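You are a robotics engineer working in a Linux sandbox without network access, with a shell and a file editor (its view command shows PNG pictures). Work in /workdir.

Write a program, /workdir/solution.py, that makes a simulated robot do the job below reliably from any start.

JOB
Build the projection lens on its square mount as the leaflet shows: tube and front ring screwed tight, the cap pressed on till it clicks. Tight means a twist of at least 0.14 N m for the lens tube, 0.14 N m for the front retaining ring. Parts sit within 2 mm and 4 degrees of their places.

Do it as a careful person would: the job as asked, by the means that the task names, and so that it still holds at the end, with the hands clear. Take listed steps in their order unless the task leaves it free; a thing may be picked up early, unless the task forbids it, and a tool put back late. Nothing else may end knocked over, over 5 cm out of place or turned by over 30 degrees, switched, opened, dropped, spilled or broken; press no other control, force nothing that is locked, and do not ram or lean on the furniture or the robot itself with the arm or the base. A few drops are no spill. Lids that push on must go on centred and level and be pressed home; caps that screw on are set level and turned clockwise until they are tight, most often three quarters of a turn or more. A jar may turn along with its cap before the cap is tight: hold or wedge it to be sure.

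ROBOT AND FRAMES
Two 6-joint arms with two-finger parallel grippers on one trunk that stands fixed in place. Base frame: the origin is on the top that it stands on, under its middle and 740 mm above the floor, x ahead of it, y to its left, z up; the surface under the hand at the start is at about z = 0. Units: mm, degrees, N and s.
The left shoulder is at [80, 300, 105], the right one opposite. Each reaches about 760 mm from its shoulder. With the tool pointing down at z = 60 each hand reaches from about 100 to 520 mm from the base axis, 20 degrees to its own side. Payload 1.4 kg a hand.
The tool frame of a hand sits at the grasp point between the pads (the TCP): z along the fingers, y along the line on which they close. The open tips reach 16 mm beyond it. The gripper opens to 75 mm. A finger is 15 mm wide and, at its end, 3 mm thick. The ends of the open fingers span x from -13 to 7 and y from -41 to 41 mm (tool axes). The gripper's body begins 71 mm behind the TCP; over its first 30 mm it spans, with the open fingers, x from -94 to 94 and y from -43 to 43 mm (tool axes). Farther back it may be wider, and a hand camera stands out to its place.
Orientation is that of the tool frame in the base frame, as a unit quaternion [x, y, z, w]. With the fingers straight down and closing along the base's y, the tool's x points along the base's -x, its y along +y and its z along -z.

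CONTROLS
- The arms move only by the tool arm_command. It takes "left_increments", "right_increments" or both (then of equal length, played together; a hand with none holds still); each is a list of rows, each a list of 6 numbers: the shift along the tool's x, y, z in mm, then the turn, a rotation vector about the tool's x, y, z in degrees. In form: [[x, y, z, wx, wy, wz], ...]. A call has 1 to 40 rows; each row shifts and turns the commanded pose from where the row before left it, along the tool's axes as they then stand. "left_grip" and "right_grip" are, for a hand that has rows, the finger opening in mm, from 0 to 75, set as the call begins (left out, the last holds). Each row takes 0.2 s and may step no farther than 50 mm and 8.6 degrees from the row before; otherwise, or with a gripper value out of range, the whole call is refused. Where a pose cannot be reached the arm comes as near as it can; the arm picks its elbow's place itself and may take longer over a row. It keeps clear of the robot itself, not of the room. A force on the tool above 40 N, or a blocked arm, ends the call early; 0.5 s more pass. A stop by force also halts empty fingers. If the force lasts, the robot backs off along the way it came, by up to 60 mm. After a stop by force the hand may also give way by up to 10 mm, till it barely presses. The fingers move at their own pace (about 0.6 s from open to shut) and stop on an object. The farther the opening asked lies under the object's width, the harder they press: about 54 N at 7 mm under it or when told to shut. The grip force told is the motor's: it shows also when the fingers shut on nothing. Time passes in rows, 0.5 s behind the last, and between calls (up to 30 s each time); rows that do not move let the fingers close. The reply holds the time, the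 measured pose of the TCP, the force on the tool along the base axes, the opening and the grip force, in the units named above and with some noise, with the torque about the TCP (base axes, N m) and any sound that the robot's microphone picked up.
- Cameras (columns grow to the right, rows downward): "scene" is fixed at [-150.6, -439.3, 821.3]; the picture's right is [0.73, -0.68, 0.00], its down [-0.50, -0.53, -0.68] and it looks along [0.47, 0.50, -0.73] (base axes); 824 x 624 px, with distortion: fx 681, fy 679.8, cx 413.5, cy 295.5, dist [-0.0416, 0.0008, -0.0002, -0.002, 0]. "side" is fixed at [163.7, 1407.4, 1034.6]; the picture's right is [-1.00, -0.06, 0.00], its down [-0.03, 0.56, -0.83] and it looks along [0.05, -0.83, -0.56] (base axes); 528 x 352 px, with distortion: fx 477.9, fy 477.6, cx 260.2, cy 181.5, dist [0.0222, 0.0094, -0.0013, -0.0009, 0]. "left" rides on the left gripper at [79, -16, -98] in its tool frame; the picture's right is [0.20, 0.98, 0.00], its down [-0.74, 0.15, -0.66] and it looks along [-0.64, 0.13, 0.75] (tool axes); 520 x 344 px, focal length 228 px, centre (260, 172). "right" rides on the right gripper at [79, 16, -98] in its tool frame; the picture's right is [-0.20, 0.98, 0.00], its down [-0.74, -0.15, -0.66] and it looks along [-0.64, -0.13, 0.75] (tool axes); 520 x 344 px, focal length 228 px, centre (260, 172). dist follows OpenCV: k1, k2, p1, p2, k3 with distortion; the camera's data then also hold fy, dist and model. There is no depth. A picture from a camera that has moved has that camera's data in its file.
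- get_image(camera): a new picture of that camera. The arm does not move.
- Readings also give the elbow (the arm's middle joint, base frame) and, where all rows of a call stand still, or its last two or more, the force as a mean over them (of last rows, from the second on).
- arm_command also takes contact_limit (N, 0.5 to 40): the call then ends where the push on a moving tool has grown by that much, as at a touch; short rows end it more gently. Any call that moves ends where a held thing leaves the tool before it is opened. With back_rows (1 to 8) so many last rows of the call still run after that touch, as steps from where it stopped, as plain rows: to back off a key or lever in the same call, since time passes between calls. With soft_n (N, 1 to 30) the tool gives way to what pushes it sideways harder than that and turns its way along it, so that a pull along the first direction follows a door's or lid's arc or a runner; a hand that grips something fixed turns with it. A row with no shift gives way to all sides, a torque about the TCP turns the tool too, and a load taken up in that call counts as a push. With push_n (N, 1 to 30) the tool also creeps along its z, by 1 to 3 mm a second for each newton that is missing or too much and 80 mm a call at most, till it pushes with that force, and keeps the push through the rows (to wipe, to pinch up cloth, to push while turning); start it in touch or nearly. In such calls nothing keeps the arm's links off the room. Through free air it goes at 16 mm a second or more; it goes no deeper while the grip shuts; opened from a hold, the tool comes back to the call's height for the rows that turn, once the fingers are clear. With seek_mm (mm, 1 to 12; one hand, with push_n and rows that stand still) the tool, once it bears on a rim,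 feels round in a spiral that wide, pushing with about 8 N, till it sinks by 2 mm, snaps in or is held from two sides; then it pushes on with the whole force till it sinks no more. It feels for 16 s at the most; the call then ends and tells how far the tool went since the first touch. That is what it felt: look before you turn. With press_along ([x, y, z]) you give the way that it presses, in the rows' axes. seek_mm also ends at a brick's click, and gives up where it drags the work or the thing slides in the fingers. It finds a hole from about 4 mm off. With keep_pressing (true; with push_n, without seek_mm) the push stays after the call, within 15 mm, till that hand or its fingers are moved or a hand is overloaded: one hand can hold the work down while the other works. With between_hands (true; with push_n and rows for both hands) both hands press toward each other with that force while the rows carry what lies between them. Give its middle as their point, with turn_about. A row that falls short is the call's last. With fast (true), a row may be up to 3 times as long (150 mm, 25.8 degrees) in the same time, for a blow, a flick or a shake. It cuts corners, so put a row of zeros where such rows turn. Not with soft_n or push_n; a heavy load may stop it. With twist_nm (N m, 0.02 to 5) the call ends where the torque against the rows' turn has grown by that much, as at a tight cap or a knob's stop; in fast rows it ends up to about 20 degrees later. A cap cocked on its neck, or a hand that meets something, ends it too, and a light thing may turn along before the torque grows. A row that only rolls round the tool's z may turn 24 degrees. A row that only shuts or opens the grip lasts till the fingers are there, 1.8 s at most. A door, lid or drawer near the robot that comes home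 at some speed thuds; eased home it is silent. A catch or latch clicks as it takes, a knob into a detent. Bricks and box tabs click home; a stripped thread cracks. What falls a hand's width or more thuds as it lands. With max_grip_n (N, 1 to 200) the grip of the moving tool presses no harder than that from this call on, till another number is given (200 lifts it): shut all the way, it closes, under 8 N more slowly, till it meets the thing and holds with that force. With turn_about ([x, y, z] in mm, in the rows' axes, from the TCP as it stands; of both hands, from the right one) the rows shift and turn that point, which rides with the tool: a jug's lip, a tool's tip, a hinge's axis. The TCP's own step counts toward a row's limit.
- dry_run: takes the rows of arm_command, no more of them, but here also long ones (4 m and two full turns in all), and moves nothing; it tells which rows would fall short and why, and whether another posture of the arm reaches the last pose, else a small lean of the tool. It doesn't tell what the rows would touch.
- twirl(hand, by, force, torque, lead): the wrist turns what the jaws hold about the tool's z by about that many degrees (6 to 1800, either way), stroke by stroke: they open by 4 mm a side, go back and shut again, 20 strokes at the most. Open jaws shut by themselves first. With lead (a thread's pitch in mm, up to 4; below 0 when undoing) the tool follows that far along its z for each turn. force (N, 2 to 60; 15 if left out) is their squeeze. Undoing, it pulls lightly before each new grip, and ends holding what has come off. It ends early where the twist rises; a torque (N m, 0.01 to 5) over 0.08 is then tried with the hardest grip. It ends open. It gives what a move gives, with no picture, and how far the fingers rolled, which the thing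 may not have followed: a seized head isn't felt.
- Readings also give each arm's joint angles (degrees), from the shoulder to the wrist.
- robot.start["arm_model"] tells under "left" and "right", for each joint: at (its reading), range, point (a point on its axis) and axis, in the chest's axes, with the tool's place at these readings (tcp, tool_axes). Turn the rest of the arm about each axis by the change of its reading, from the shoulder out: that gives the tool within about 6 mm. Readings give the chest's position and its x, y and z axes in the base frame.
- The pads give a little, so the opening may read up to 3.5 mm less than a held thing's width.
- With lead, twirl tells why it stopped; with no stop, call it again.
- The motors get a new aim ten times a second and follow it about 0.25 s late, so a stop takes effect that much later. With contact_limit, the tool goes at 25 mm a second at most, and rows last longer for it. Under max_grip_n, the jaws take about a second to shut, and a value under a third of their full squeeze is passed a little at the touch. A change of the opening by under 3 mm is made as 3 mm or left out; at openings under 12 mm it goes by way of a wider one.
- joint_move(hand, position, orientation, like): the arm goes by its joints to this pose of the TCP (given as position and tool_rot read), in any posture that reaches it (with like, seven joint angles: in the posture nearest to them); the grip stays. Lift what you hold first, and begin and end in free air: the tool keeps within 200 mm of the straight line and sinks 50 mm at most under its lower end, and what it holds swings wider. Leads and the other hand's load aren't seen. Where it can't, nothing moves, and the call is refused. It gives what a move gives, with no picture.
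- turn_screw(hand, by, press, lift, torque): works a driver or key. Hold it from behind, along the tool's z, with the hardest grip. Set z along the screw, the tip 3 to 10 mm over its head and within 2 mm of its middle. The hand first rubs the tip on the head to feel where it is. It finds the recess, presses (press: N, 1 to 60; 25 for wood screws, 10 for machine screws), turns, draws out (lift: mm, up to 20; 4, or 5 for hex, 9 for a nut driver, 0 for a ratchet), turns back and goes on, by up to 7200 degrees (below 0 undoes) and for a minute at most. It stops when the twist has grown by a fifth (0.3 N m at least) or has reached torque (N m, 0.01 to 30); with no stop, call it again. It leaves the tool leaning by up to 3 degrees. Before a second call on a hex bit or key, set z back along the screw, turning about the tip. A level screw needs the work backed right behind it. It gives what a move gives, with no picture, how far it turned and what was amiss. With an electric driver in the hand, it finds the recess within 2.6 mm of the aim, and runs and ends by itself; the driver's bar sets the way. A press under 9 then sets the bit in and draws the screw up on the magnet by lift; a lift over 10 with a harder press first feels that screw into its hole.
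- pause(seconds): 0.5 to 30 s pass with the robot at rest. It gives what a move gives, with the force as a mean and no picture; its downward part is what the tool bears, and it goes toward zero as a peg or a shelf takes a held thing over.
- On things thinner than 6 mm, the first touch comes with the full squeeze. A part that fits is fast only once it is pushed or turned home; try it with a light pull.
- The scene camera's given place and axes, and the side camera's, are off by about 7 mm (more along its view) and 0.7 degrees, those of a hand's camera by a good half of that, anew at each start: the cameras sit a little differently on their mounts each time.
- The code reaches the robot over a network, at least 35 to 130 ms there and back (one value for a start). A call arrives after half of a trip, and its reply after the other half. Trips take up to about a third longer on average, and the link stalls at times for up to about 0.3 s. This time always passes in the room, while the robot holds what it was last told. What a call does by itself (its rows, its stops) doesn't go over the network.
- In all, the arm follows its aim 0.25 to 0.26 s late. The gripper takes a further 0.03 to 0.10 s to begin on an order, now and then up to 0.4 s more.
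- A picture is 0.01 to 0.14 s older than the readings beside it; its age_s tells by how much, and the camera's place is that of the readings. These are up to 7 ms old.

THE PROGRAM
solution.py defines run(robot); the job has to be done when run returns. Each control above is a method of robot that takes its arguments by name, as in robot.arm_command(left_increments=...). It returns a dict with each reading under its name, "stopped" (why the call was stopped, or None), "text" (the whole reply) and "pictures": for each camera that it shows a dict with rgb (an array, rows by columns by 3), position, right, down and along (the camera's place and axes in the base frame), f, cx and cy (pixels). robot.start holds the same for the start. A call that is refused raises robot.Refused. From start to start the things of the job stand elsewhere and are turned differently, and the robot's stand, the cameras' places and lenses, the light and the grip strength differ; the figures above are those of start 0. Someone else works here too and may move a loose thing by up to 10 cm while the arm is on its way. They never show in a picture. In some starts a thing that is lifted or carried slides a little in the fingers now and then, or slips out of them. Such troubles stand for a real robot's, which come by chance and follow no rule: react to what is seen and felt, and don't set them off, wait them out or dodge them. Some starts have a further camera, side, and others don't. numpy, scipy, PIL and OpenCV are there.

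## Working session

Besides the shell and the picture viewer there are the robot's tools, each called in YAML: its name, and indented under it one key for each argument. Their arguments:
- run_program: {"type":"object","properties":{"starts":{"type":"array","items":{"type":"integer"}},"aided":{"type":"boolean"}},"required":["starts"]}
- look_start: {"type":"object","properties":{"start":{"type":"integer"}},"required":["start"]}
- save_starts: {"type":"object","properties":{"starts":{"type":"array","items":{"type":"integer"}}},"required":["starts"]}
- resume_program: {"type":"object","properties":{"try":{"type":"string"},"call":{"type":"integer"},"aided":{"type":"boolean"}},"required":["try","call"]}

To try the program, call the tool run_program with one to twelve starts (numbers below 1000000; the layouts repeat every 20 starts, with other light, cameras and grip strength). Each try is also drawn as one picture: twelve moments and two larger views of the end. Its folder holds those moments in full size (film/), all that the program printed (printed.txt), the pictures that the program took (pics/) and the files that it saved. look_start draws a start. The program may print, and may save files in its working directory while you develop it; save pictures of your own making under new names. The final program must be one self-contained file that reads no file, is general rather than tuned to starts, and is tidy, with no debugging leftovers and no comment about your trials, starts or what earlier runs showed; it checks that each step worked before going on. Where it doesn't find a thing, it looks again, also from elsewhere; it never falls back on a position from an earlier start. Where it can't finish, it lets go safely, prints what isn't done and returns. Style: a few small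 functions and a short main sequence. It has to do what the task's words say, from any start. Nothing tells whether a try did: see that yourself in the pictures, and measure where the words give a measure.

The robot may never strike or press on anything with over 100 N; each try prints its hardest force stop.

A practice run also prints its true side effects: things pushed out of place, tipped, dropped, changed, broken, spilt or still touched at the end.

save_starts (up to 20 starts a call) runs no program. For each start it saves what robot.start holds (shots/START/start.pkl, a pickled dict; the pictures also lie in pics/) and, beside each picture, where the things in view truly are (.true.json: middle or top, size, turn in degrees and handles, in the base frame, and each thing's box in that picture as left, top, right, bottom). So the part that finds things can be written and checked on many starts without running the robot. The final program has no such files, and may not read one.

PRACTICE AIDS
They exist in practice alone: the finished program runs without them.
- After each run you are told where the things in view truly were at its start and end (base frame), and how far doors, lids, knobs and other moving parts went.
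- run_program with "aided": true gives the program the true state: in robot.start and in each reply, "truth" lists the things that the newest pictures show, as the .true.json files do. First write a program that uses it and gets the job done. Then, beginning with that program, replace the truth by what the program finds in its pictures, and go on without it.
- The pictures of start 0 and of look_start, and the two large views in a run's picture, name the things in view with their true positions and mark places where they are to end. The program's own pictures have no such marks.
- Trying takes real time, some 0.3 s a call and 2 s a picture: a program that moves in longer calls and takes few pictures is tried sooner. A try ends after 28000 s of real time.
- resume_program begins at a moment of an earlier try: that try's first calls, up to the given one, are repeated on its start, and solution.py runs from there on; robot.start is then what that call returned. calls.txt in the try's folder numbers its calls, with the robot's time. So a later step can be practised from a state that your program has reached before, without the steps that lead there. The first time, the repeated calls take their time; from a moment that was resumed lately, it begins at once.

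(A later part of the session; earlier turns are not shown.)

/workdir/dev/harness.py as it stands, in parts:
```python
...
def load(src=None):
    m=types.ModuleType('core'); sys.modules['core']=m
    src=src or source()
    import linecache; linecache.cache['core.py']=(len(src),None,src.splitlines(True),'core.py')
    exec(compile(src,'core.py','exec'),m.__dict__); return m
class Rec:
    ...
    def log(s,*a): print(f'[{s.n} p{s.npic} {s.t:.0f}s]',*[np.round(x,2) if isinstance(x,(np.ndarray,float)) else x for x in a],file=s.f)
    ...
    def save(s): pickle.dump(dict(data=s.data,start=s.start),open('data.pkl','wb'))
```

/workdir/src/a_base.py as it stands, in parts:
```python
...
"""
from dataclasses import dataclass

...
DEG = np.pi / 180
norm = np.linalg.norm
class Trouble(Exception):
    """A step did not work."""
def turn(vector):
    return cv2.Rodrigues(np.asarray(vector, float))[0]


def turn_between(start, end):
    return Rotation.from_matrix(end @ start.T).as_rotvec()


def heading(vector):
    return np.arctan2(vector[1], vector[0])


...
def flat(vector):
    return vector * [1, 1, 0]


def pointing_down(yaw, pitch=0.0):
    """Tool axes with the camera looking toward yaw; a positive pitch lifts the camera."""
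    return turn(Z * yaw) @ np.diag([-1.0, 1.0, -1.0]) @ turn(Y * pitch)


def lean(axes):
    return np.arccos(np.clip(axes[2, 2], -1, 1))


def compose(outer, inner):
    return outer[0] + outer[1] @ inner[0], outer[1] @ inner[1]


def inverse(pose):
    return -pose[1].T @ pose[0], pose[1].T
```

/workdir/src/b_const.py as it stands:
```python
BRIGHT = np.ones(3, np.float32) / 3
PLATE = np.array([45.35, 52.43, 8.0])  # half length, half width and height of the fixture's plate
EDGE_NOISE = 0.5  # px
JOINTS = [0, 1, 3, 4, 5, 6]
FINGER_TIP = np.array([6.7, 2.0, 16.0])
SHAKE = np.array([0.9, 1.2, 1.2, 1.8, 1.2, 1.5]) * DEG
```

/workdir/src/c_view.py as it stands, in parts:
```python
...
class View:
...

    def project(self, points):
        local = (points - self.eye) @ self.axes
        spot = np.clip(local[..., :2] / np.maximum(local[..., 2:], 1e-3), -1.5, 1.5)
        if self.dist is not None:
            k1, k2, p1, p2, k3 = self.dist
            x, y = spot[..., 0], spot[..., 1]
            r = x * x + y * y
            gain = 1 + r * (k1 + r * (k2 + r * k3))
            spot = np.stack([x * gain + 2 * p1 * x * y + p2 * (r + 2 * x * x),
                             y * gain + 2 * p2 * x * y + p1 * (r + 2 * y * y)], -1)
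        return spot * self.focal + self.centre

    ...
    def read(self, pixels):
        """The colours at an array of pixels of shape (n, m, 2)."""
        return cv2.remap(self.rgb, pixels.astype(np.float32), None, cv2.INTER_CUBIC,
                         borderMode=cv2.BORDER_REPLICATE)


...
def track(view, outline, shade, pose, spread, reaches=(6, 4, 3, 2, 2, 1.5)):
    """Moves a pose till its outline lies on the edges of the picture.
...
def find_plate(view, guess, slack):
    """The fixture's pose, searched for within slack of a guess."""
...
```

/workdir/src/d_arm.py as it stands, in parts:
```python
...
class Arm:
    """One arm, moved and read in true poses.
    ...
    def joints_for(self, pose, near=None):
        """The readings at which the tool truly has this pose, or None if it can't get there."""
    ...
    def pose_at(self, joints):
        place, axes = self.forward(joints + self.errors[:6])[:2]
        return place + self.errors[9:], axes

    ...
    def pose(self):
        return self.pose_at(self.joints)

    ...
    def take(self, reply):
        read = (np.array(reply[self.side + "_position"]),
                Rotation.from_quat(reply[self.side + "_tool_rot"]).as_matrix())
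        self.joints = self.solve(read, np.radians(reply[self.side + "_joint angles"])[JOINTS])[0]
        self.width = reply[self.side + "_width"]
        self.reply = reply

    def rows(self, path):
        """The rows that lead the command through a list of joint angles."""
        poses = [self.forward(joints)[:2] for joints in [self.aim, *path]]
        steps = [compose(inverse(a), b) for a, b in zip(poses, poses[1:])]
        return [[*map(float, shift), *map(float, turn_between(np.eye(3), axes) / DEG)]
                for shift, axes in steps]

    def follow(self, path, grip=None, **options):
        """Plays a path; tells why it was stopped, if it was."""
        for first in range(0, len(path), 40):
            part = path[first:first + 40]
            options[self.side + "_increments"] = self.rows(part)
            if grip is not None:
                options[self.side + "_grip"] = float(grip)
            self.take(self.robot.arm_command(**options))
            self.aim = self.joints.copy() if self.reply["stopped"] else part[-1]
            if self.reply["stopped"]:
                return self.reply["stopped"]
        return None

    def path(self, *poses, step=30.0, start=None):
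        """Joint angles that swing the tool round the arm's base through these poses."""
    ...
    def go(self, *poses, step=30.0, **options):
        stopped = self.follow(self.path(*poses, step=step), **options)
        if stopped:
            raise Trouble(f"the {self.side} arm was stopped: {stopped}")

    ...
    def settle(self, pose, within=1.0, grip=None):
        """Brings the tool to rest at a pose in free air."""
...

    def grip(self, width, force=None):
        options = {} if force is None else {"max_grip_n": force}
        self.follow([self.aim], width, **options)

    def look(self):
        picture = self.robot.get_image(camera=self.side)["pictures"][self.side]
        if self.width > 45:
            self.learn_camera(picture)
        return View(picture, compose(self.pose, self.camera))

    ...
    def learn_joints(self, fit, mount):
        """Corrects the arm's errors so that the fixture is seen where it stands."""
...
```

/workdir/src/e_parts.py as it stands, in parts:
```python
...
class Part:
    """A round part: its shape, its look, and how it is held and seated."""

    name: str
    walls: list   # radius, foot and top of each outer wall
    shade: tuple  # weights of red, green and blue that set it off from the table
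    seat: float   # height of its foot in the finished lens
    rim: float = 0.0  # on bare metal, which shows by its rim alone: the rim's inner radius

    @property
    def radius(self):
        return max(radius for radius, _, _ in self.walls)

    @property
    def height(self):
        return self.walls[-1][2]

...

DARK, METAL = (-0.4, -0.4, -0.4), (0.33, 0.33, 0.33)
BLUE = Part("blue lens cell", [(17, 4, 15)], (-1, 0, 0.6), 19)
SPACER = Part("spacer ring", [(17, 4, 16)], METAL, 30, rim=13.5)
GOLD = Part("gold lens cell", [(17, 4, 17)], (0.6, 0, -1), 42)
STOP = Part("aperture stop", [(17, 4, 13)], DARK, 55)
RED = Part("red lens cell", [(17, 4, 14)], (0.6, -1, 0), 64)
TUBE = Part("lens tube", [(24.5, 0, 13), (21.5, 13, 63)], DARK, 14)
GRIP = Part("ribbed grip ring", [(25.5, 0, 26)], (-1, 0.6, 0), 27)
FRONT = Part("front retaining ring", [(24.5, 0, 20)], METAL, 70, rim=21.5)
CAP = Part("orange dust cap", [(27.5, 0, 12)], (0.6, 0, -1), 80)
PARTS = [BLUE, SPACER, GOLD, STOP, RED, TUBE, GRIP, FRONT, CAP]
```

```bash
cd /workdir; python - <<'E'
import re
p='src/e_parts.py'; s=open(p).read()
s=s[:s.index('DARK, METAL')]+'''DARK, METAL = (-0.4, -0.4, -0.4), (0.33, 0.33, 0.33)
BLUE = Part("blue lens cell", [(16.85, 4, 15)], (-1, 0, 0.6), 19, 11.5)
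SPACER = Part("spacer ring", [(16.85, 4, 16)], METAL, 30, 12.5, rim=13.5)
GOLD = Part("gold lens cell", [(16.85, 4, 17)], (0.6, 0, -1), 42, 13.5)
STOP = Part("aperture stop", [(16.7, 4, 13)], DARK, 55, 9.5)
RED = Part("red lens cell", [(16.85, 4, 14)], (0.6, -1, 0), 64, 10.5)
TUBE = Part("lens tube", [(24, 0, 13), (21, 13, 63)], DARK, 14, 28)
GRIP = Part("ribbed grip ring", [(25, 0, 26)], (-1, 0.6, 0), 27, 13)
FRONT = Part("front retaining ring", [(23.9, 0, 20)], METAL, 70, 10, rim=21)
CAP = Part("orange dust cap", [(27, 0, 12)], (0.6, 0, -1), 80, 8)
PARTS = [BLUE, SPACER, GOLD, STOP, RED, TUBE, GRIP, FRONT, CAP]


'''
s=s.replace("""    seat: float   # height of its foot in the finished lens
""","""    seat: float   # height of its foot in the finished lens
    hold: float   # height above its foot at which the fingers bite
""")
open(p,'w').write(s)
p='src/b_const.py'; s=open(p).read()
s=s.rstrip('\n')+'''
BITE = np.array([0, 0, 12.0])  # the point between the fingers that is set on a part's axis
HAND = np.array([  # balls round one half of the hand: x, y, z, radius, share of the opening in y
    [-3, 2, 10, 6, 0.5], [-12, 6, -15, 12, 0.5], [-25, 12, -38, 18, 0.5], [-25, 15, -58, 18, 0.5],
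    [-55, 15, -58, 18, 0.5], [-80, 15, -62, 16, 0.5], [-82, 35, -72, 14, 0], [-18, 35, -72, 14, 0],
    [-44, 0, -110, 30, 0], [84, 16, -105, 20, 0]])


'''
open(p,'w').write(s)
E
cat > src/g_bench.py <<'E'
# ---------------------------------------------------------------- the bench

class Bench:
    """What is known of the table: the fixture, the lens built so far and the loose parts."""

    def __init__(self, robot):
        self.robot = robot
        self.arms = [Arm(robot, side) for side in ("left", "right")]
        self.mount = None
        self.places = {}
        self.built = []
        self.top = np.array([0, 0, 23.0])  # the middle of the lens's top, in the fixture's frame

    def obstacles(self, but):
        """Upright blocks with round corners: x, y, half length, half width, radius, top."""
        x, y = self.mount[0][:2]
        blocks = [[0, 0, 0, 0, 60, 120], [x, y, *PLATE[:2], 0, PLATE[2]], [x, y, 34, 34, 0, 14],
                  [x, y, 0, 0, 26, self.top[2]]]
        for part, (place, axes) in self.places.items():
            for level in (0.2, 0.8) if part is not but else ():
                middle = place + axes[:, 2] * level * part.height
                top = part.height if lean(axes) < 0.5 else 2 * part.radius
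                blocks.append([*middle[:2], 0, 0, part.radius, top])
        return np.array(blocks)

    def gaps(self, points, but=None):
        """How far each point is from the nearest thing on the table."""
        blocks = self.obstacles(but)
        across = norm(np.maximum(np.abs(points[:, None, :2] - blocks[:, :2]) - blocks[:, 2:4], 0), axis=2)
        return np.hypot(np.maximum(across - blocks[:, 4], 0),
                        np.maximum(points[:, None, 2] - blocks[:, 5], 0)).min(1)

    def clearance(self, arm, pose, width, but):
        """How far the hand keeps from everything but the part it is after."""
        half = HAND[:, :3] + width * HAND[:, 4:] * Y
        points = pose[0] + np.vstack([half, half * [1, -1, 1]]) @ pose[1].T
        radii = np.tile(HAND[:, 3], 2)
        above = np.where(radii > 12, points[:, 2], np.inf)
        return (np.minimum(self.gaps(points, but), above) - radii).min()


E
cat > src/h_moves.py <<'E'
# ---------------------------------------------------------------- handling

def raised(arm, pose, level):
    """The pose at another height, tipped outward as little as the wrist needs."""
    outward = flat(pose[0] - arm.base) / norm(flat(pose[0] - arm.base))
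    for tip in np.arange(0, 60, 3) * DEG:
        tipped = flat(pose[0]) + level * Z, turn(np.cross(outward, Z) * tip) @ pose[1]
        if arm.joints_for(tipped) is not None:
            return tipped
    raise Trouble("a place is out of reach")


def shifted(pose, shift):
    return pose[0] + shift, pose[1]


def travel(arm, goal, level=135, **options):
    """Up, across and down to a pose."""
    here = arm.pose_at(arm.aim)
    arm.go(raised(arm, here, max(level, here[0][2])), raised(arm, goal, max(level, goal[0][2])), goal, **options)


def grasp_at(point, axes):
    return point - axes @ BITE, axes
E
python - <<'E'
p='/workdir/src/d_arm.py'; s=open(p).read()
s=s.replace('''    def grip(self, width''','''    def descend(self, pose, step=3.0, press=0.0, free=0.0):
        """Creeps straight down to a pose, steering back onto the line after each step.

        It steers only while it is more than free above the pose. With press, it leans on what
        it meets by aiming that much deeper, and eases off again. Tells how high it came to rest.
        """
        depth, lead = self.pose[0][2] - pose[0][2], np.zeros(6)
        for _ in range(40):
            height = self.pose[0][2] - pose[0][2]
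            if depth <= -(press or 8) or (not press and height < 0.5):
                break
            if height > free:
                lead += 0.6 * (self.joints_for(shifted(pose, height * Z), self.joints) - self.joints)
            depth -= step if press else min(max(step, height / 2), height)
            if self.follow([self.joints_for(shifted(pose, depth * Z), self.joints) + lead]):
                raise Trouble(f"the {self.side} arm was stopped: {self.reply['stopped']}")
            LOG('  desc', depth, self.pose[0] - pose[0], turn_between(pose[1], self.pose[1]) / DEG, np.array(self.reply[self.side + '_force']))
        height = self.pose[0][2] - pose[0][2]
        if press:
            self.follow([self.joints.copy()])
        return height

    def grip(self, width''')
open(p,'w').write(s)
p='/workdir/dev/harness.py'; s=open(p).read()
s=s.replace("    exec(compile","    m.LOG=lambda *a:None\n    exec(compile")
open(p,'w').write(s)
E
cat > /tmp/a.py <<'E'
import json,glob,numpy as np
def tr(s):
    T={}
    for f in glob.glob(f'/workdir/shots/{s}/pics/*.true.json'):
        j=json.load(open(f))
        for t in (j if isinstance(j,list) else j.get('things',j.get('truth'))): T[t['name']]=t
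    return T
for s in range(20):
    T=tr(s); m=np.array(T['square lens mount']['centre'][:2]); B=np.array([[60,300],[60,-300]]); b=B[np.argmin(np.linalg.norm(B-m,axis=1))]
    print(s,b[1],int(np.linalg.norm(b-m)),[f"{n[:3]}{int(np.linalg.norm(b-t['centre'][:2]))}" for n,t in T.items() if t['size'][0]<64 and t['centre'][2]<40 and 'mount' not in n and 'pack' not in n and not 150<np.linalg.norm(b-t['centre'][:2])<440],len(T))
E
python /tmp/a.py
```

```text
0 300 374 ['spa563', 'ape441', 'len714', 'fro479'] 13
1 300 374 ['spa587', 'ape450', 'len533', 'fro444'] 13
2 -300 220 ['gol534', 'fro121'] 14
3 -300 260 ['red616', 'fro92'] 14
4 -300 237 ['blu526', 'rib479'] 13
5 -300 330 ['blu479', 'red524', 'rib612', 'ora487'] 13
6 -300 304 ['rib570', 'ora505'] 14
7 -300 330 ['red562', 'rib557', 'ora441'] 13
8 300 374 ['spa472', 'red575', 'len495', 'fro502'] 13
9 300 374 ['spa575', 'gol457', 'ape516', 'len623'] 13
10 300 374 ['spa542', 'len680'] 13
11 300 374 ['spa468', 'len629', 'fro493'] 13
12 300 313 ['spa507', 'len598'] 13
13 -300 361 ['gol712', 'ape456', 'red507', 'rib632'] 13
14 300 374 ['spa541', 'red450', 'len713', 'fro507'] 13
15 300 374 ['spa588', 'gol513', 'ape470', 'len679'] 13
16 -300 294 ['gol665', 'red457', 'rib527', 'fro132'] 12
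17 -300 361 ['blu505', 'rib686', 'ora513'] 13
18 -300 364 ['blu506', 'rib729', 'ora553'] 13
19 -300 260 ['blu145', 'fro135'] 14
```

```bash
cd /workdir; cat >> src/h_moves.py <<'E'


def choose_grasp(bench, arm, part, candidates):
    """Of pairs (cost, pose), the cheapest that the arm reaches with the hand well clear."""
    width = opening(part)
    ranked = [(cost - min(clear, 14), pose) for cost, pose in candidates
              if (clear := bench.clearance(arm, pose, width, part)) > 1]
    for cost, pose in sorted(ranked, key=lambda pair: pair[0]):
        ends = [arm.joints_for(shifted(pose, up * Z)) for up in (35, -5)]
        if ends[0] is not None and ends[1] is not None and arm.can_take(ends):
            return pose
    return None


def opening(part):
    return min(2 * part.radius + 22, 75)


def grasps_from_above(arm, point, pitches=(0,)):
    swing = heading(point - arm.base)
    return [(abs(roll) / 20 + abs(pitch) / 3, grasp_at(point, pointing_down(swing + roll * DEG, pitch * DEG)))
            for roll in range(-105, 106, 15) for pitch in pitches]


def pick(bench, arm, part):
    point = bench.places[part][0] + part.hold * Z
    grasp = choose_grasp(bench, arm, part, grasps_from_above(arm, point))
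    travel(arm, shifted(grasp, 32 * Z), grip=opening(part))
    arm.settle(shifted(grasp, 32 * Z), 3)
    fit = part.track(arm.look(), bench.places[part], [6, 6, 3, 0.005, 0.005, 0.001], reaches=(12, 8, 6, 4, 3, 2, 1.5))
    LOG('pick', part.name, fit.match, fit.pose[0] - bench.places[part][0])
    grasp = grasp_at(fit.pose[0] + part.hold * Z, grasp[1])
    arm.settle(shifted(grasp, (part.height - part.hold + 14) * Z), 2)
    arm.descend(grasp, step=5)
    arm.grip(0, 20)
    held = compose(inverse(arm.pose), fit.pose)
    arm.go(shifted(grasp, 32 * Z))
    return in_hand(arm, part, (held[0] * [1, 0, 1], held[1]), arm.look())


def in_hand(arm, part, held, view):
    view = view.moved(arm.camera)
    fit = part.track(view, held, [3, 0.4, 1.5, 0.005, 0.03, 0.001])
    LOG('  held', arm.width, fit.match, held[0], fit.pose[0], turn_between(held[1], fit.pose[1]) / DEG)
    return fit.pose


def holding(held, foot, yaw):
    """The tool's pose that stands the held part upright on a point."""
    axis = held[1][:, 2]
    axes = pointing_down(yaw, np.arctan2(axis[0], -axis[2]))
    return foot - axes @ held[0], axes


def seat(bench, arm, part, held, roll=0):
    yaw = heading(bench.mount[0] - arm.base) + roll
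    over = bench.top[2] + 10 - part.seat
    goal = holding(held, bench.mount[0] + part.seat * Z, yaw)
    travel(arm, shifted(goal, (over + 8) * Z))
    arm.settle(shifted(goal, (over + 8) * Z), 3)
    fit = find_plate(arm.look(), bench.mount, 8)
    arm.learn_joints(fit, bench.mount)
    arm.settle(shifted(goal, over * Z), 1.5)
    view = arm.look()
    fit = find_plate(view, bench.mount, 4)
    held = in_hand(arm, part, held, view)
    LOG('  plate', fit.match, fit.pose[0] - bench.mount[0], turn_between(bench.mount[1], fit.pose[1]) / DEG)
    LOG('  seen', compose(inverse(fit.pose), compose(arm.pose, held))[0], 'TRUE', TRUE(part))
    goal = holding(held, fit.pose[0] + fit.pose[1] @ (flat(bench.top) + part.seat * Z), yaw)
    height = arm.descend(goal, press=7, free=4.5)
    arm.look()
    LOG('  height', height, TRUE(part))
    arm.grip(2 * part.radius + 14)
    arm.go(shifted(goal, (part.height - part.hold + 25) * Z), grip=75, step=10)
    view = arm.look()
    fit = find_plate(view, bench.mount, 4)
    top = part.track(view, (fit.pose[0] + fit.pose[1] @ (flat(bench.top) + part.seat * Z), fit.pose[1]), [3, 3, 3, .01, .01, .001])
    foot = compose(inverse(fit.pose), top.pose)[0]
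    LOG('  after', fit.match, top.match, foot, TRUE(part))
    bench.top = np.array([0, 0, max(bench.top[2], part.seat + part.height)])
    bench.places.pop(part)


E
python - <<'E'
p='/workdir/src/d_arm.py'; s=open(p).read()
s=s.replace('''    def follow(self''','''    def can_take(self, path):
        """Whether the robot's own body leaves room for these postures."""
        return "every row is in reach" in self.robot.dry_run(**{self.side + "_increments": self.rows(path)})["text"]

    def follow(self''')
open(p,'w').write(s)
p='/workdir/src/c_view.py'; s=open(p).read()
s=s.replace('''    def project(self''','''    def moved(self, pose):
        """The same picture with its camera's pose given anew."""
        view = copy(self)
        view.eye, view.axes = pose
        return view

    def project(self''',1)
open(p,'w').write(s)
p='/workdir/src/a_base.py'; s=open(p).read()
s=s.replace("from dataclasses","from copy import copy\nfrom dataclasses")
open(p,'w').write(s)
E
cat > solution.py <<'E'
import sys; sys.path.insert(0,'/workdir/dev')
from harness import *
C=load(); globals().update({k:v for k,v in C.__dict__.items() if k[0]!='_'})
def run(robot):
    rb=Rec(robot); T=rb.truth; C.LOG=rb.log
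    B=Bench(rb); B.mount=mount=(flat(np.array(T['square lens mount']['centre'])),np.eye(3))
    C.TRUE=lambda P:(np.array(T[P.name]['centre'])-mount[0]-[0,0,P.height/2],T[P.name]['tilt'],T[P.name]['yaw'])
    def park(A): A.go((A.base+turn(Z*np.sign(A.base[1])*.5)@X*230+Z*130,pointing_down(np.sign(A.base[1])*.5)))
    for A in B.arms: park(A)
    A=min(B.arms,key=lambda a:norm(a.base-mount[0]))
    try:
        d=mount[0]-A.base; az=heading(d); r=min(norm(d)+10,390)
        for k,(dy,z,pit) in enumerate(((0,110,0),(40,80,0),(-40,80,0))):
            R=pointing_down(az+dy*DEG,-(10+max(0,norm(d)-400)*.2)*DEG); p=A.base+d/norm(d)*r+Z*z
            A.go((p,R)); A.follow([A.aim]*2); f=find_plate(A.look(),mount,36 if k==0 else 8)
            if f.match>.5: A.learn_joints(f,mount)
        for P in PARTS[:6]:
            rb.get_image(camera='scene')
            B.places={Q:(flat(np.array(T[Q.name]['centre'])),np.eye(3)) for Q in PARTS[PARTS.index(P):]}
            held=pick(B,A,P); seat(B,A,P,held)
    except Exception: rb.log(traceback.format_exc())
    rb.save()
E
```

```text
(no output)
```

run_program:
  starts: [19]
  aided: true

```text
start 19: the program ran to its end; ended at 19 s after 17 calls; force stops 0; side effects: none; picture: runs/011_start19/film.png
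truly, at the start (base frame, mm): blue lens cell middle [145.0, -182.0, 8.0], turned -10.0 degrees; spacer ring middle [265.0, -262.0, 8.0], turned -128.0 degrees; gold lens cell middle [92.0, 60.0, 9.0], turned 138.0 degrees; aperture stop middle [366.0, -131.0, 7.0], turned -108.0 degrees; red lens cell middle [338.0, -284.0, 7.0], turned 95.0 degrees; ribbed grip ring middle [233.0, 95.0, 13.0], turned 168.0 degrees; lens tube middle [293.0, -460.0, 32.0], turned -115.0 degrees; front retaining ring middle [183.0, -243.0, 10.0], turned -92.0 degrees; orange dust cap middle [394.0, -43.0, 6.0], turned 48.0 degrees; square lens mount middle [280.0, -160.0, 16.0], turned -90.0 degrees; lens leaflet middle [573.0, -158.0, 133.0], turned -95.0 degrees; sealed lens paper pack middle [610.0, 230.0, 23.0], turned -85.0 degrees; dust blower middle [615.0, -510.0, 66.0], turned -90.0 degrees; rework bin middle [610.0, 620.0, 38.0], turned -90.0 degrees
truly, at the end (base frame, mm): blue lens cell middle [145.0, -182.0, 8.0], turned -10.0 degrees; spacer ring middle [265.0, -262.0, 8.0], turned -128.0 degrees; gold lens cell middle [92.0, 60.0, 9.0], turned 138.0 degrees; aperture stop middle [366.0, -131.0, 7.0], turned -108.0 degrees; red lens cell middle [338.0, -284.0, 7.0], turned 95.0 degrees; ribbed grip ring middle [233.0, 95.0, 13.0], turned 168.0 degrees; lens tube middle [293.0, -460.0, 32.0], turned -115.0 degrees; front retaining ring middle [183.0, -243.0, 10.0], turned -92.0 degrees; orange dust cap middle [394.0, -43.0, 6.0], turned 48.0 degrees; square lens mount middle [280.0, -160.0, 16.0], turned -90.0 degrees; sealed lens paper pack middle [610.0, 230.0, 23.0], turned -85.0 degrees; lens leaflet middle [573.0, -158.0, 133.0], turned -95.0 degrees;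 rework bin middle [610.0, 620.0, 38.0], turned -90.0 degrees
```

```bash
cd /workdir; cat runs/011_start19/log.txt; cat > /tmp/a.py <<'E'
import sys; sys.path.insert(0,'/workdir/dev')
from harness import *
C=load(); globals().update({k:v for k,v in C.__dict__.items() if k[0]!='_'})
class R: start=pickle.load(open('shots/19/start.pkl','rb'))
B=Bench(R); A=B.arms[1]
for r in (100,120,145,170,200,250,300,400,430):
    print(r,[ (roll,) if A.joints_for(grasp_at(A.base+X*r+Z*11,pointing_down(roll*DEG))) is not None else '' for roll in range(-105,106,15)])
E
python /tmp/a.py
```

```text
[16 p4 19s] Traceback (most recent call last):
  File "solution.py", line 20, in run
    held=pick(B,A,P); seat(B,A,P,held)
  File "core.py", line 587, in pick
    arm.settle(shifted(grasp, 32 * Z), 3)
    ~~~~~~~~~~^^^^^^^^^^^^^^^^^^^^^^^^^^^
  File "core.py", line 353, in settle
    if self.follow(path + self.shake(path[-1]), grip):
       ~~~~~~~~~~~^^^^^^^^^^^^^^^^^^^^^^^^^^^^^^^^^^^
  File "core.py", line 312, in follow
    self.take(self.robot.arm_command(**options))
              ~~~~~~~~~~~~~~~~~~~~~~^^^^^^^^^^^
  File "/workdir/dev/harness.py", line 20, in call
    r=fn(**a); s.n+=1; s.t=r.get('t',s.t)
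    return self._answer()
           ~~~~~~~~~~~~^^
Refused: row 3 steps farther than a row can; nothing moved

100 [(-105,), (-90,), (-75,), (-60,), (-45,), (-30,), (-15,), (0,), (15,), (30,), (45,), (60,), (75,), (90,), (105,)]
120 [(-105,), (-90,), (-75,), (-60,), (-45,), (-30,), (-15,), (0,), (15,), (30,), (45,), (60,), (75,), (90,), (105,)]
145 [(-105,), (-90,), (-75,), (-60,), (-45,), (-30,), (-15,), (0,), (15,), (30,), (45,), (60,), (75,), (90,), (105,)]
170 [(-105,), (-90,), (-75,), (-60,), (-45,), (-30,), (-15,), (0,), (15,), (30,), (45,), (60,), (75,), (90,), (105,)]
200 [(-105,), (-90,), (-75,), (-60,), (-45,), (-30,), (-15,), (0,), (15,), (30,), (45,), (60,), (75,), (90,), (105,)]
250 [(-105,), (-90,), (-75,), (-60,), (-45,), (-30,), (-15,), (0,), (15,), (30,), (45,), (60,), (75,), (90,), (105,)]
300 [(-105,), (-90,), (-75,), (-60,), (-45,), (-30,), (-15,), (0,), (15,), (30,), (45,), (60,), (75,), (90,), (105,)]
400 [(-105,), (-90,), (-75,), (-60,), (-45,), (-30,), (-15,), (0,), (15,), (30,), (45,), (60,), (75,), (90,), (105,)]
430 [(-105,), (-90,), (-75,), (-60,), (-45,), (-30,), (-15,), (0,), (15,), (30,), (45,), (60,), (75,), (90,), (105,)]
```

```bash
cd /workdir; grep -n -i -B1 -A4 "shake\|amp" runs/007_start1/solution.py runs/008_start0/solution.py | head -90
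```

```text
runs/007_start1/solution.py-11-        return J,np.degrees(np.linalg.solve(J,np.r_[A.p-A.cp,Rot.from_matrix(A.R@A.cR.T).as_rotvec()]))
runs/007_start1/solution.py:12:    def dither(amp,n,per,sg=np.array([1,1,1,1,1,1]),lo=0):
runs/007_start1/solution.py:13:        J,_=jerr(); d=J@np.radians(amp*sg*np.array([.3,.4,.4,.6,.4,.5]))
runs/007_start1/solution.py-14-        a=[0]+[(-1)**i*(1-(1-lo)*i/n) for i in range(n)]+[0]
runs/007_start1/solution.py-15-        rows=[]
runs/007_start1/solution.py-16-        for x,y in zip(a,a[1:]): rows+=A.rows(A.cp+x*d[:3],rv(x*d[3:])@A.cR,A.cp+y*d[:3],rv(y*d[3:])@A.cR)+[np.zeros(6)]*(per-1)
runs/007_start1/solution.py-17-        A.send(rows)
```

```bash
cd /workdir; sed -i 's/SHAKE = np.array(\[0.9, 1.2, 1.2, 1.8, 1.2, 1.5\])/SHAKE = np.array([0.9, 1.2, -1.2, 1.8, 1.2, 1.5])/' src/b_const.py
```

```text
(no output)
```

run_program:
  starts: [19]
  aided: true

```text
start 19: the program ran to its end; ended at 300 s after 219 calls; force stops 0; side effects: none; picture: runs/012_start19/film.png
truly, at the start (base frame, mm): blue lens cell middle [145.0, -182.0, 8.0], turned -10.0 degrees; spacer ring middle [265.0, -262.0, 8.0], turned -128.0 degrees; gold lens cell middle [92.0, 60.0, 9.0], turned 138.0 degrees; aperture stop middle [366.0, -131.0, 7.0], turned -108.0 degrees; red lens cell middle [338.0, -284.0, 7.0], turned 95.0 degrees; ribbed grip ring middle [233.0, 95.0, 13.0], turned 168.0 degrees; lens tube middle [293.0, -460.0, 32.0], turned -115.0 degrees; front retaining ring middle [183.0, -243.0, 10.0], turned -92.0 degrees; orange dust cap middle [394.0, -43.0, 6.0], turned 48.0 degrees; square lens mount middle [280.0, -160.0, 16.0], turned -90.0 degrees; lens leaflet middle [573.0, -158.0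, 133.0], turned -95.0 degrees; sealed lens paper pack middle [610.0, 230.0, 23.0], turned -85.0 degrees; dust blower middle [615.0, -510.0, 66.0], turned -90.0 degrees; rework bin middle [610.0, 620.0, 38.0], turned -90.0 degrees
truly, at the end (base frame, mm): blue lens cell middle [280.0, -160.0, 27.0], turned -16.0 degrees; spacer ring middle [281.0, -160.0, 38.0], turned -107.0 degrees; gold lens cell middle [281.0, -160.0, 50.0], turned 70.0 degrees; aperture stop middle [281.0, -160.0, 61.0], turned -107.0 degrees; red lens cell middle [281.0, -160.0, 71.0], turned 121.0 degrees; ribbed grip ring middle [233.0, 95.0, 13.0], turned 168.0 degrees; lens tube middle [280.0, -160.0, 51.0], turned -48.0 degrees; front retaining ring middle [183.0, -243.0, 10.0], turned -92.0 degrees; orange dust cap middle [394.0, -43.0, 6.0], turned 48.0 degrees; square lens mount middle [280.0, -160.0, 16.0], turned -90.0 degrees; lens leaflet middle [573.0, -158.0, 133.0], turned -95.0 degrees; sealed lens paper pack middle [610.0, 230.0, 23.0], turned -85.0 degrees; rework bin middle [610.0, 620.0, 38.0], turned -90.0 degrees
```

```bash
cd /workdir; cat runs/012_start19/log.txt
```

```text
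[18 p5 24s] pick blue lens cell 0.93 [-0.36 -2.55  0.98]
[20 p5 30s]   desc 8.65 [ 1.21  2.14 11.56] [ 0.4  -0.47  0.16] [0.5 0.  2.3]
[21 p5 31s]   desc 2.87 [0.76 1.06 5.03] [ 0.18 -0.18 -0.08] [-0.3  1.1  2.4]
[22 p5 32s]   desc -2.13 [0.2  0.08 0.41] [ 0.14 -0.08 -0.08] [0.  0.5 3. ]
[25 p6 35s]   held 33.3 0.95 [-0.45  0.   23.2 ] [-1.18 -0.33 22.8 ] [-0.05  0.66  0.  ]
[30 p8 49s]   held 33.3 0.82 [-1.18 -0.33 22.8 ] [-1.01 -0.28 22.62] [-0.01 -0.29 -0.  ]
[30 p8 49s]   plate 0.83 [ 0.18 -0.43  0.59] [-0.1   0.06  0.01]
[30 p8 49s]   seen [-0.14 -0.05 32.4 ] TRUE (array([ 0. ,  0. , 31.5]), 0, -16.0)
[31 p8 50s]   desc 10.4 [ 0.2   0.77 13.11] [ 0.19 -0.37  0.17] [-0.8 -0.1  1.1]
[32 p8 50s]   desc 7.4 [ 1.11  0.58 12.01] [ 0.19 -0.37  0.06] [-0.2 -0.2  1.2]
[33 p8 51s]   desc 4.4 [ 0.44 -0.22  8.9 ] [ 0.19 -0.37 -0.08] [-0.3  0.4  0.6]
[34 p8 52s]   desc 1.4 [-0.03 -0.01  5.77] [0.06 0.07 0.18] [-1.3  0.4  0.6]
[35 p8 53s]   desc -1.6 [0.79 0.32 3.08] [-0.02 -0.07 -0.08] [0.5 0.  1.6]
[36 p8 54s]   desc -4.6 [0.9  0.43 0.87] [-0.05  0.04 -0.08] [0.7 0.1 1.8]
[37 p8 54s]   desc -7.6 [1.11 0.33 0.07] [-0.05  0.04 -0.08] [ 0.8 -1.   5.6]
[39 p9 55s]   height 0.07 (array([ 1. ,  1. , 19.5]), 0, -16.0)
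[42 p10 58s]   after 0.96 0.94 [ 0.7   0.43 19.82] (array([ 1. ,  1. , 19.5]), 0, -16.0)
[47 p12 66s] pick spacer ring 0.8 [-0.78 -0.46  2.48]
[49 p12 72s]   desc 8.46 [ 0.15  0.19 11.22] [ 0.14 -0.33 -0.  ] [ 1.6 -0.3  1.3]
[50 p12 73s]   desc 2.85 [ 0.89 -0.51  7.14] [ 0.17 -0.67 -0.12] [0.  0.2 3.3]
[51 p12 74s]   desc -2.15 [1.05 0.32 1.  ] [ 0.13 -0.21 -0.  ] [2.4 0.3 3.5]
[52 p12 74s]   desc -3.15 [0.95 0.31 1.  ] [ 0.12 -0.1   0.  ] [ 0.7 -0.6  1.1]
[53 p12 75s]   desc -4.15 [-0.71  0.82 -1.33] [-0.16  0.45  0.35] [ 0.  -1.3  0.7]
[56 p13 78s]   held 33.0 0.52 [-0.78 -0.   23.16] [-0.98  0.08 22.98] [-0.02  0.13  0.  ]
[61 p15 92s]   held 33.0 0.53 [-0.98  0.08 22.98] [-1.67  0.28 23.72] [0.01 0.43 0.  ]
[61 p15 92s]   plate 0.8 [-0.13 -0.54  0.3 ] [-0.09  0.12 -0.07]
[61 p15 92s]   seen [ 0.85  1.12 43.9 ] TRUE (array([ 2.,  1., 42.]), 0, -106.0)
[62 p15 92s]   desc 10.9 [-0.15 -0.16  9.99] [-0.1   0.25  0.07] [ 2.2  1.7 -0.3]
[63 p15 93s]   desc 7.9 [0.37 0.35 7.81] [ 0.1  -0.05 -0.07] [4.6 3.1 1.7]
[64 p15 94s]   desc 4.9 [-0.   -0.04  4.7 ] [ 0.1  -0.05 -0.07] [1.5 0.7 0.1]
[65 p15 95s]   desc 1.9 [0.02 0.08 2.51] [ 0.14 -0.16 -0.07] [2.8 0.8 0.6]
[66 p15 96s]   desc -1.1 [0.12 0.08 1.71] [ 0.28 -0.24 -0.07] [4.2 2.5 4.2]
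[67 p15 97s]   desc -4.1 [-0.08  0.39  1.61] [ 0.14 -0.16  0.07] [2.  0.  4.8]
[68 p15 97s]   desc -7.1 [ 0.33 -0.12  1.62] [ 0.17 -0.27 -0.08] [4.3 2.7 7.3]
[70 p16 98s]   height 1.62 (array([ 0.,  0., 30.]), 0, -106.0)
[73 p17 100s]   after 0.99 0.63 [-0.77 -0.27 32.81] (array([ 0.,  0., 30.]), 0, -106.0)
[78 p19 110s] pick gold lens cell 0.87 [-1.35 -0.66  3.9 ]
[80 p19 116s]   desc 9.87 [ 0.17  1.64 12.77] [0.6  0.04 0.02] [-0.3  3.9  1.6]
[81 p19 117s]   desc 3.48 [-0.44  1.88  9.48] [ 0.69 -0.03  0.01] [-0.6  2.1  2.5]
[82 p19 118s]   desc -1.52 [-0.11  0.23  3.65] [ 0.37 -0.05 -0.15] [-0.5 -0.3  1.1]
[83 p19 119s]   desc -5.17 [-0.01  0.66  0.15] [ 0.37 -0.06 -0.15] [-0.5  0.1  0.9]
[86 p20 122s]   held 33.0 0.87 [-0.21 -0.   22.81] [-0.76 -0.29 23.36] [-0.03  0.01  0.  ]
[91 p22 136s]   held 33.0 0.86 [-0.76 -0.29 23.36] [-1.14 -0.39 23.97] [-0.01  1.42  0.  ]
[91 p22 136s]   plate 0.8 [-0.1  -0.6   0.19] [-0.06  0.09  0.02]
[91 p22 136s]   seen [ 0.39  0.66 55.18] TRUE (array([ 0. ,  0. , 55.5]), 1, 70.0)
[92 p22 137s]   desc 10.22 [1.26 0.49 9.59] [ 0.26 -0.17 -0.07] [3.4 2.6 1. ]
[93 p22 138s]   desc 7.22 [-0.11  0.4   7.29] [ 0.01 -0.13  0.07] [3.1 1.6 0.1]
[94 p22 139s]   desc 4.22 [-0.88 -0.3   4.17] [ 0.12 -0.1  -0.07] [2.6 1.9 1.4]
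[95 p22 139s]   desc 1.22 [-0.98 -0.1   4.08] [ 0.16 -0.21 -0.07] [4.5 2.3 3.7]
[96 p22 140s]   desc -1.78 [-0.87 -0.2   3.78] [ 0.15 -0.21 -0.07] [4.8 2.9 6.2]
[97 p22 141s]   desc -4.78 [0.54 0.44 1.83] [ 0.45 -0.84 -0.08] [4.4 2.5 6.2]
[98 p22 142s]   desc -7.78 [1.24 0.65 1.24] [ 0.49 -0.95 -0.08] [3.7 2.7 7.5]
[100 p23 143s]   height 1.24 (array([-1. ,  0. , 44.5]), 8, 69.0)
[103 p24 145s]   after 0.89 0.84 [ 0.08  0.11 43.86] (array([ 1. ,  1. , 42.5]), 0, 72.0)
[108 p26 154s] pick aperture stop 0.98 [-0.93 -0.61  2.66]
[110 p26 160s]   desc 9.03 [ 2.21  0.92 14.62] [ 0.39 -0.79 -0.17] [ 0.3 -0.6  2.2]
[111 p26 160s]   desc 1.72 [0.48 0.43 6.64] [0.05 0.07 0.09] [0.3 0.4 1.3]
[112 p26 161s]   desc -3.28 [ 0.63 -0.25  1.85] [ 0.11 -0.15  0.08] [-0.5  0.   2. ]
[113 p26 162s]   desc -5.13 [0.14 0.77 0.15] [ 0.11 -0.16  0.2 ] [4.1 1.5 2.3]
[116 p27 165s]   held 33.0 0.94 [-0.19 -0.   19.93] [-0.94 -0.18 20.51] [-0.02  0.86  0.  ]
[122 p29 183s]   held 33.0 0.58 [-0.94 -0.18 20.51] [-0.97 -0.17 20.55] [ 0.01 -0.26 -0.  ]
[122 p29 183s]   plate 0.83 [-0.46 -0.18  0.07] [-0.03  0.15  0.04]
[122 p29 183s]   seen [ 0.2  -0.21 69.49] TRUE (array([ 1. ,  0. , 67.5]), 1, -105.0)
[123 p29 184s]   desc 11.48 [ 1.08  0.13 14.1 ] [ 0.29 -0.38 -0.06] [-1.9 -1.9 -0.5]
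[124 p29 185s]   desc 8.48 [ 0.4  -0.06 12.  ] [ 0.29 -0.38  0.08] [ 0.4 -0.7  1.5]
[125 p29 186s]   desc 5.48 [0.41 0.76 8.25] [-0.11  0.21 -0.27] [-0.5 -0.4  0.7]
[126 p29 186s]   desc 2.48 [0.24 0.68 5.07] [-0.05 -0.01 -0.28] [ 1.9 -0.1  1.1]
[127 p29 187s]   desc -0.52 [-0.32 -0.22  2.16] [-0.05 -0.01 -0.28] [2.3 1.9 2.5]
[128 p29 188s]   desc -3.52 [-0.22  0.29  1.66] [-0.05 -0.01 -0.28] [3.6 1.6 4. ]
[129 p29 189s]   desc -6.52 [-0.02 -0.01  1.47] [-0.02 -0.12 -0.28] [4.3 2.5 7.8]
[130 p29 190s]   desc -9.52 [-0.31  0.39  1.28] [ 0.15 -0.31 -0.17] [ 2.7 -0.1  8.5]
[132 p30 190s]   height 1.28 (array([ 0. ,  0. , 55.5]), 0, -105.0)
[135 p31 193s]   after 0.87 0.96 [-0.57 -0.24 56.97] (array([ 0. ,  0. , 55.5]), 0, -105.0)
[140 p33 201s] pick red lens cell 0.96 [0.65 0.2  0.85]
[142 p33 207s]   desc 8.58 [ 2.6   0.01 14.29] [ 0.16 -0.62  0.22] [1.7 0.3 2. ]
[143 p33 208s]   desc 1.44 [0.08 0.09 6.36] [-0.07 -0.29 -0.  ] [0.1 0.3 1.7]
[144 p33 209s]   desc -3.56 [-0.08 -0.62  1.54] [ 0.04 -0.28 -0.12] [0.3 0.1 2.2]
[145 p33 210s]   desc -5.1 [-1.15 -0.34 -1.81] [ 0.14  0.29 -0.11] [-0.3  1.3  0.7]
[148 p34 213s]   held 33.3 0.98 [-0.48 -0.   19.5 ] [-1.01 -0.31 19.54] [-0.02  0.75  0.  ]
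[153 p36 226s]   held 33.3 0.74 [-1.01 -0.31 19.54] [-1.52 -0.45 20.09] [-0.02  0.93  0.  ]
[153 p36 226s]   plate 0.84 [-0.04 -0.34 -0.14] [-0.1  -0.06 -0.09]
[153 p36 226s]   seen [-0.06  0.82 77.46] TRUE (array([-1.,  1., 77.]), 1, 125.0)
[154 p36 227s]   desc 10.48 [ 0.86  0.47 11.11] [-0.03  0.23  0.08] [3.1 2.8 1.9]
[155 p36 228s]   desc 7.48 [-0.21 -0.02  8.19] [-0.06  0.34  0.08] [2.9 1.6 1.2]
[156 p36 228s]   desc 4.48 [-0.78  0.2   5.11] [0.03 0.01 0.05] [2.5 1.8 0.2]
[157 p36 229s]   desc 1.48 [0.34 0.32 2.13] [ 0.24 -0.29 -0.07] [3.5 2.8 1.1]
[158 p36 230s]   desc -1.52 [0.44 0.42 1.83] [ 0.24 -0.29 -0.07] [2.6 1.8 3. ]
[159 p36 231s]   desc -4.52 [0.45 0.42 1.63] [ 0.24 -0.29 -0.07] [3.9 2.5 5. ]
[160 p36 232s]   desc -7.52 [0.65 0.43 1.45] [ 0.19 -0.54 -0.07] [3.4 2.3 7. ]
[162 p37 232s]   height 1.45 (array([-1.,  0., 65.]), 2, 124.0)
[165 p38 235s]   after 0.86 0.87 [-0.07 -1.63 66.18] (array([ 1., -1., 64.]), 0, 122.0)
[170 p40 244s] pick lens tube 0.86 [ 1.   -0.45  1.73]
[172 p40 250s]   desc 23.96 [ 2.7  -1.1  29.99] [-0.46 -0.66  0.13] [-1.9  0.4  1. ]
[173 p40 251s]   desc 8.97 [ 0.7   0.09 14.04] [-0.28 -0.47  0.13] [ 1.8 -2.1  1.7]
[174 p40 252s]   desc 1.95 [-0.87  0.23  7.07] [0.32 0.3  0.03] [-0.4  0.7  1.5]
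[175 p40 252s]   desc -3.05 [-0.11  0.61  1.39] [ 0.08 -0.1   0.03] [0.  0.  1.3]
[176 p40 253s]   desc -4.44 [-0.41 -0.2   0.8 ] [-0.07 -0.18 -0.08] [-2.   1.7  0.9]
[177 p40 254s]   desc -5.24 [-0.01 -0.09  0.7 ] [-0.07 -0.18 -0.08] [-0.7 -0.7  1. ]
[178 p40 255s]   desc -5.95 [-0.2   0.2  -1.12] [0.11 0.01 0.03] [-1.   0.   0.8]
[181 p41 258s]   held 41.1 0.67 [ 0.51 -0.   37.78] [ 0.95 -0.25 36.01] [ 0.17 -2.46  0.01]
[186 p43 273s]   held 41.1 0.53 [ 0.95 -0.25 36.01] [ 1.34 -0.29 35.74] [ 0.02  0.12 -0.  ]
[186 p43 273s]   plate 0.78 [-0.89 -1.57  0.17] [-0.01  0.03 -0.02]
[186 p43 273s]   seen [ 0.19  0.96 88.62] TRUE (array([ 2. ,  2. , 84.5]), 2, -48.0)
[187 p43 274s]   desc 71.61 [ 0.06  0.55 72.8 ] [-0.15  0.14  0.03] [2.5 2.3 0.8]
[188 p43 274s]   desc 68.61 [-0.4  -0.55 68.09] [-0.05  0.17 -0.12] [5.1 4.4 1.8]
[189 p43 275s]   desc 65.61 [-0.87 -1.04 64.49] [-0.05  0.17 -0.12] [ 3.3  2.3 -0.4]
[190 p43 276s]   desc 62.61 [-0.56 -0.42 62.5 ] [ 0.12 -0.02 -0.12] [4.5 3.3 1.1]
[191 p43 277s]   desc 59.61 [ 0.05 -0.41 60.51] [ 0.15 -0.13 -0.12] [2.6 2.7 0.4]
[192 p43 278s]   desc 56.61 [ 0.86  0.01 57.92] [ 0.18 -0.24 -0.12] [2.  2.  1.3]
[193 p43 278s]   desc 53.61 [ 0.48  0.63 55.62] [ 0.19 -0.24  0.02] [1.2 1.1 0.5]
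[194 p43 279s]   desc 50.61 [-1.48 -0.26 51.5 ] [-0.09 -0.08  0.13] [-2.3 -1.3 -1.6]
[195 p43 280s]   desc 47.61 [ 0.22  0.25 50.83] [ 0.11 -0.38  0.02] [0.7 0.5 0.1]
[196 p43 281s]   desc 44.61 [ 0.84 -0.25 48.43] [ 0.22 -0.35 -0.12] [0.1 0.9 1.8]
[197 p43 282s]   desc 41.61 [ 0.06 -0.34 45.11] [ 0.01 -0.05  0.02] [-3.  -1.4  0.2]
[198 p43 282s]   desc 38.61 [ 0.47 -0.03 43.21] [ 0.15 -0.12  0.02] [-0.4  1.4  0. ]
[199 p43 283s]   desc 35.61 [ 0.2  -0.42 39.9 ] [-0.02  0.07  0.02] [0.7 0.8 1.1]
[200 p43 284s]   desc 32.61 [-0.19 -0.2  37.4 ] [ 0.01 -0.05  0.02] [-0.2  0.4  0.7]
[201 p43 285s]   desc 29.61 [ 0.52  0.41 34.7 ] [ 0.12 -0.01  0.02] [-0.6 -0.3  2.3]
[202 p43 286s]   desc 26.61 [ 0.25 -0.08 31.81] [ 0.01 -0.05  0.02] [0.4 0.5 0.6]
[203 p43 287s]   desc 23.61 [ 0.37  0.24 27.9 ] [ 0.02 -0.05  0.02] [-0.6  0.4  2.2]
[204 p43 287s]   desc 20.61 [ 0.19 -0.15 25.6 ] [ 0.01 -0.05  0.02] [0.6 0.8 0.7]
[205 p43 288s]   desc 17.61 [-0.28  0.26 22.19] [ 0.13 -0.01  0.02] [2.9 1.  0.6]
[206 p43 289s]   desc 14.61 [-0.95  0.39 17.58] [-0.43  0.3   0.03] [-2.6 -4.5 -1.7]
[207 p43 290s]   desc 11.61 [ 0.16  0.09 15.39] [-0.16  0.14  0.03] [-0.4  0.3  0.2]
[208 p43 291s]   desc 8.61 [ 0.18 -0.3  13.3 ] [-0.13  0.03 -0.12] [0.4 0.2 2.1]
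[209 p43 292s]   desc 5.61 [ 0.19  0.72 10.48] [0.09 0.1  0.02] [-0.3  1.2  1.4]
[210 p43 292s]   desc 2.61 [-0.3   0.42  8.98] [0.09 0.1  0.02] [0.1 0.1 3.4]
[211 p43 293s]   desc -0.39 [-0.1   0.01  8.98] [ 0.09  0.09 -0.12] [1.9 1.7 5.9]
[212 p43 294s]   desc -3.39 [-0.2   0.21  8.78] [ 0.09  0.09 -0.12] [2.2 2.  7.2]
[213 p43 295s]   desc -6.39 [-0.09  0.01  8.58] [ 0.09  0.09 -0.12] [3.7 2.  9.9]
[214 p43 296s]   desc -9.39 [-0.49  0.53  8.51] [ 0.22 -0.35  0.02] [ 2.7  2.3 11.8]
[216 p44 296s]   height 8.51 (array([ 0. ,  0. , 19.5]), 0, -48.0)
[219 p45 299s]   after 0.83 0.91 [ 0.04 -0.27 21.  ] (array([ 0. ,  0. , 19.5]), 0, -48.0)
```

```bash
cd /workdir; cat >> dev/harness.py <<'E'
def resumed(C,robot,start):
    """a Bench for a resumed try"""
    rb=Rec(robot); now=robot.start; rb.start=pickle.load(open(f'/workdir/shots/{start}/start.pkl','rb'))
    B=C.Bench(rb)
    for A in B.arms: A.take(now); A.aim=A.joints.copy()
    return rb,B
E
cat > solution.py <<'E'
import sys; sys.path.insert(0,'/workdir/dev')
from harness import *
C=load(); globals().update({k:v for k,v in C.__dict__.items() if k[0]!='_'})
def run(robot):
    rb,B=resumed(C,robot,19); T=rb.truth; C.LOG=rb.log
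    rb.get_image(camera='scene')
    B.mount=mount=(flat(np.array(T['square lens mount']['centre'])),np.eye(3))
    C.TRUE=TRUE=lambda P:(np.array(T[P.name]['centre'])-mount[0]-[0,0,P.height/2],T[P.name]['tilt'],T[P.name]['yaw'])
    A=B.arms[1]
    try:
        yaw=heading(mount[0]-A.base)
        for k in range(2):
            A.settle((mount[0]+Z*85,pointing_down(yaw)),2)
            f=find_plate(A.look(),mount,30 if k==0 else 8); A.learn_joints(f,mount); rb.log(f.match,f.pose[0]-mount[0])
        g=(mount[0]+Z*62,pointing_down(yaw))
        A.descend(g)
        A.grip(52)
        for k in range(5):
            r=rb.twirl(hand='right',by=120,force=15,torque=0.2,lead=1.5); A.take(r)
            rb.log(r['text'][-600:] if k==0 else '')
            A.look(); rb.log(A.pose[0]-g[0],turn_between(g[1],A.pose[1])/DEG,A.width,TRUE(TUBE),T['square lens mount']['yaw'])
    except Exception: rb.log(traceback.format_exc())
    rb.save()
E
```

```text
(no output)
```

resume_program:
  try: "012_start19"
  call: 219
  aided: true

```text
start 19: the program ran to its end; ended at 518 s after 22 calls; force stops 0; side effects: ls tube is still touched; picture: runs/013_start19/film.png
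truly, at the start (base frame, mm): blue lens cell middle [145.0, -182.0, 8.0], turned -10.0 degrees; spacer ring middle [265.0, -262.0, 8.0], turned -128.0 degrees; gold lens cell middle [92.0, 60.0, 9.0], turned 138.0 degrees; aperture stop middle [366.0, -131.0, 7.0], turned -108.0 degrees; red lens cell middle [338.0, -284.0, 7.0], turned 95.0 degrees; ribbed grip ring middle [233.0, 95.0, 13.0], turned 168.0 degrees; lens tube middle [293.0, -460.0, 32.0], turned -115.0 degrees; front retaining ring middle [183.0, -243.0, 10.0], turned -92.0 degrees; orange dust cap middle [394.0, -43.0, 6.0], turned 48.0 degrees; square lens mount middle [280.0, -160.0, 16.0], turned -90.0 degrees; lens leaflet middle [573.0, -158.0, 133.0], turned -95.0 degrees; sealed lens paper pack middle [610.0, 230.0, 23.0], turned -85.0 degrees; dust blower middle [615.0, -510.0, 66.0], turned -90.0 degrees; rework bin middle [610.0, 620.0, 38.0], turned -90.0 degrees
truly, at the end (base frame, mm): blue lens cell middle [280.0, -159.0, 27.0], turned -16.0 degrees; spacer ring middle [281.0, -159.0, 38.0], turned -107.0 degrees; gold lens cell middle [281.0, -159.0, 50.0], turned 71.0 degrees; aperture stop middle [280.0, -159.0, 61.0], turned -105.0 degrees; red lens cell middle [281.0, -159.0, 71.0], turned 121.0 degrees; ribbed grip ring middle [233.0, 95.0, 13.0], turned 168.0 degrees; lens tube middle [280.0, -160.0, 51.0], turned -152.0 degrees; front retaining ring middle [183.0, -243.0, 10.0], turned -92.0 degrees; orange dust cap middle [394.0, -43.0, 6.0], turned 48.0 degrees; square lens mount middle [280.0, -160.0, 16.0], turned -90.0 degrees; lens leaflet middle [573.0, -158.0, 133.0], turned -95.0 degrees; sealed lens paper pack middle [610.0, 230.0, 23.0], turned -85.0 degrees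; rework bin middle [610.0, 620.0, 38.0], turned -90.0 degrees
```

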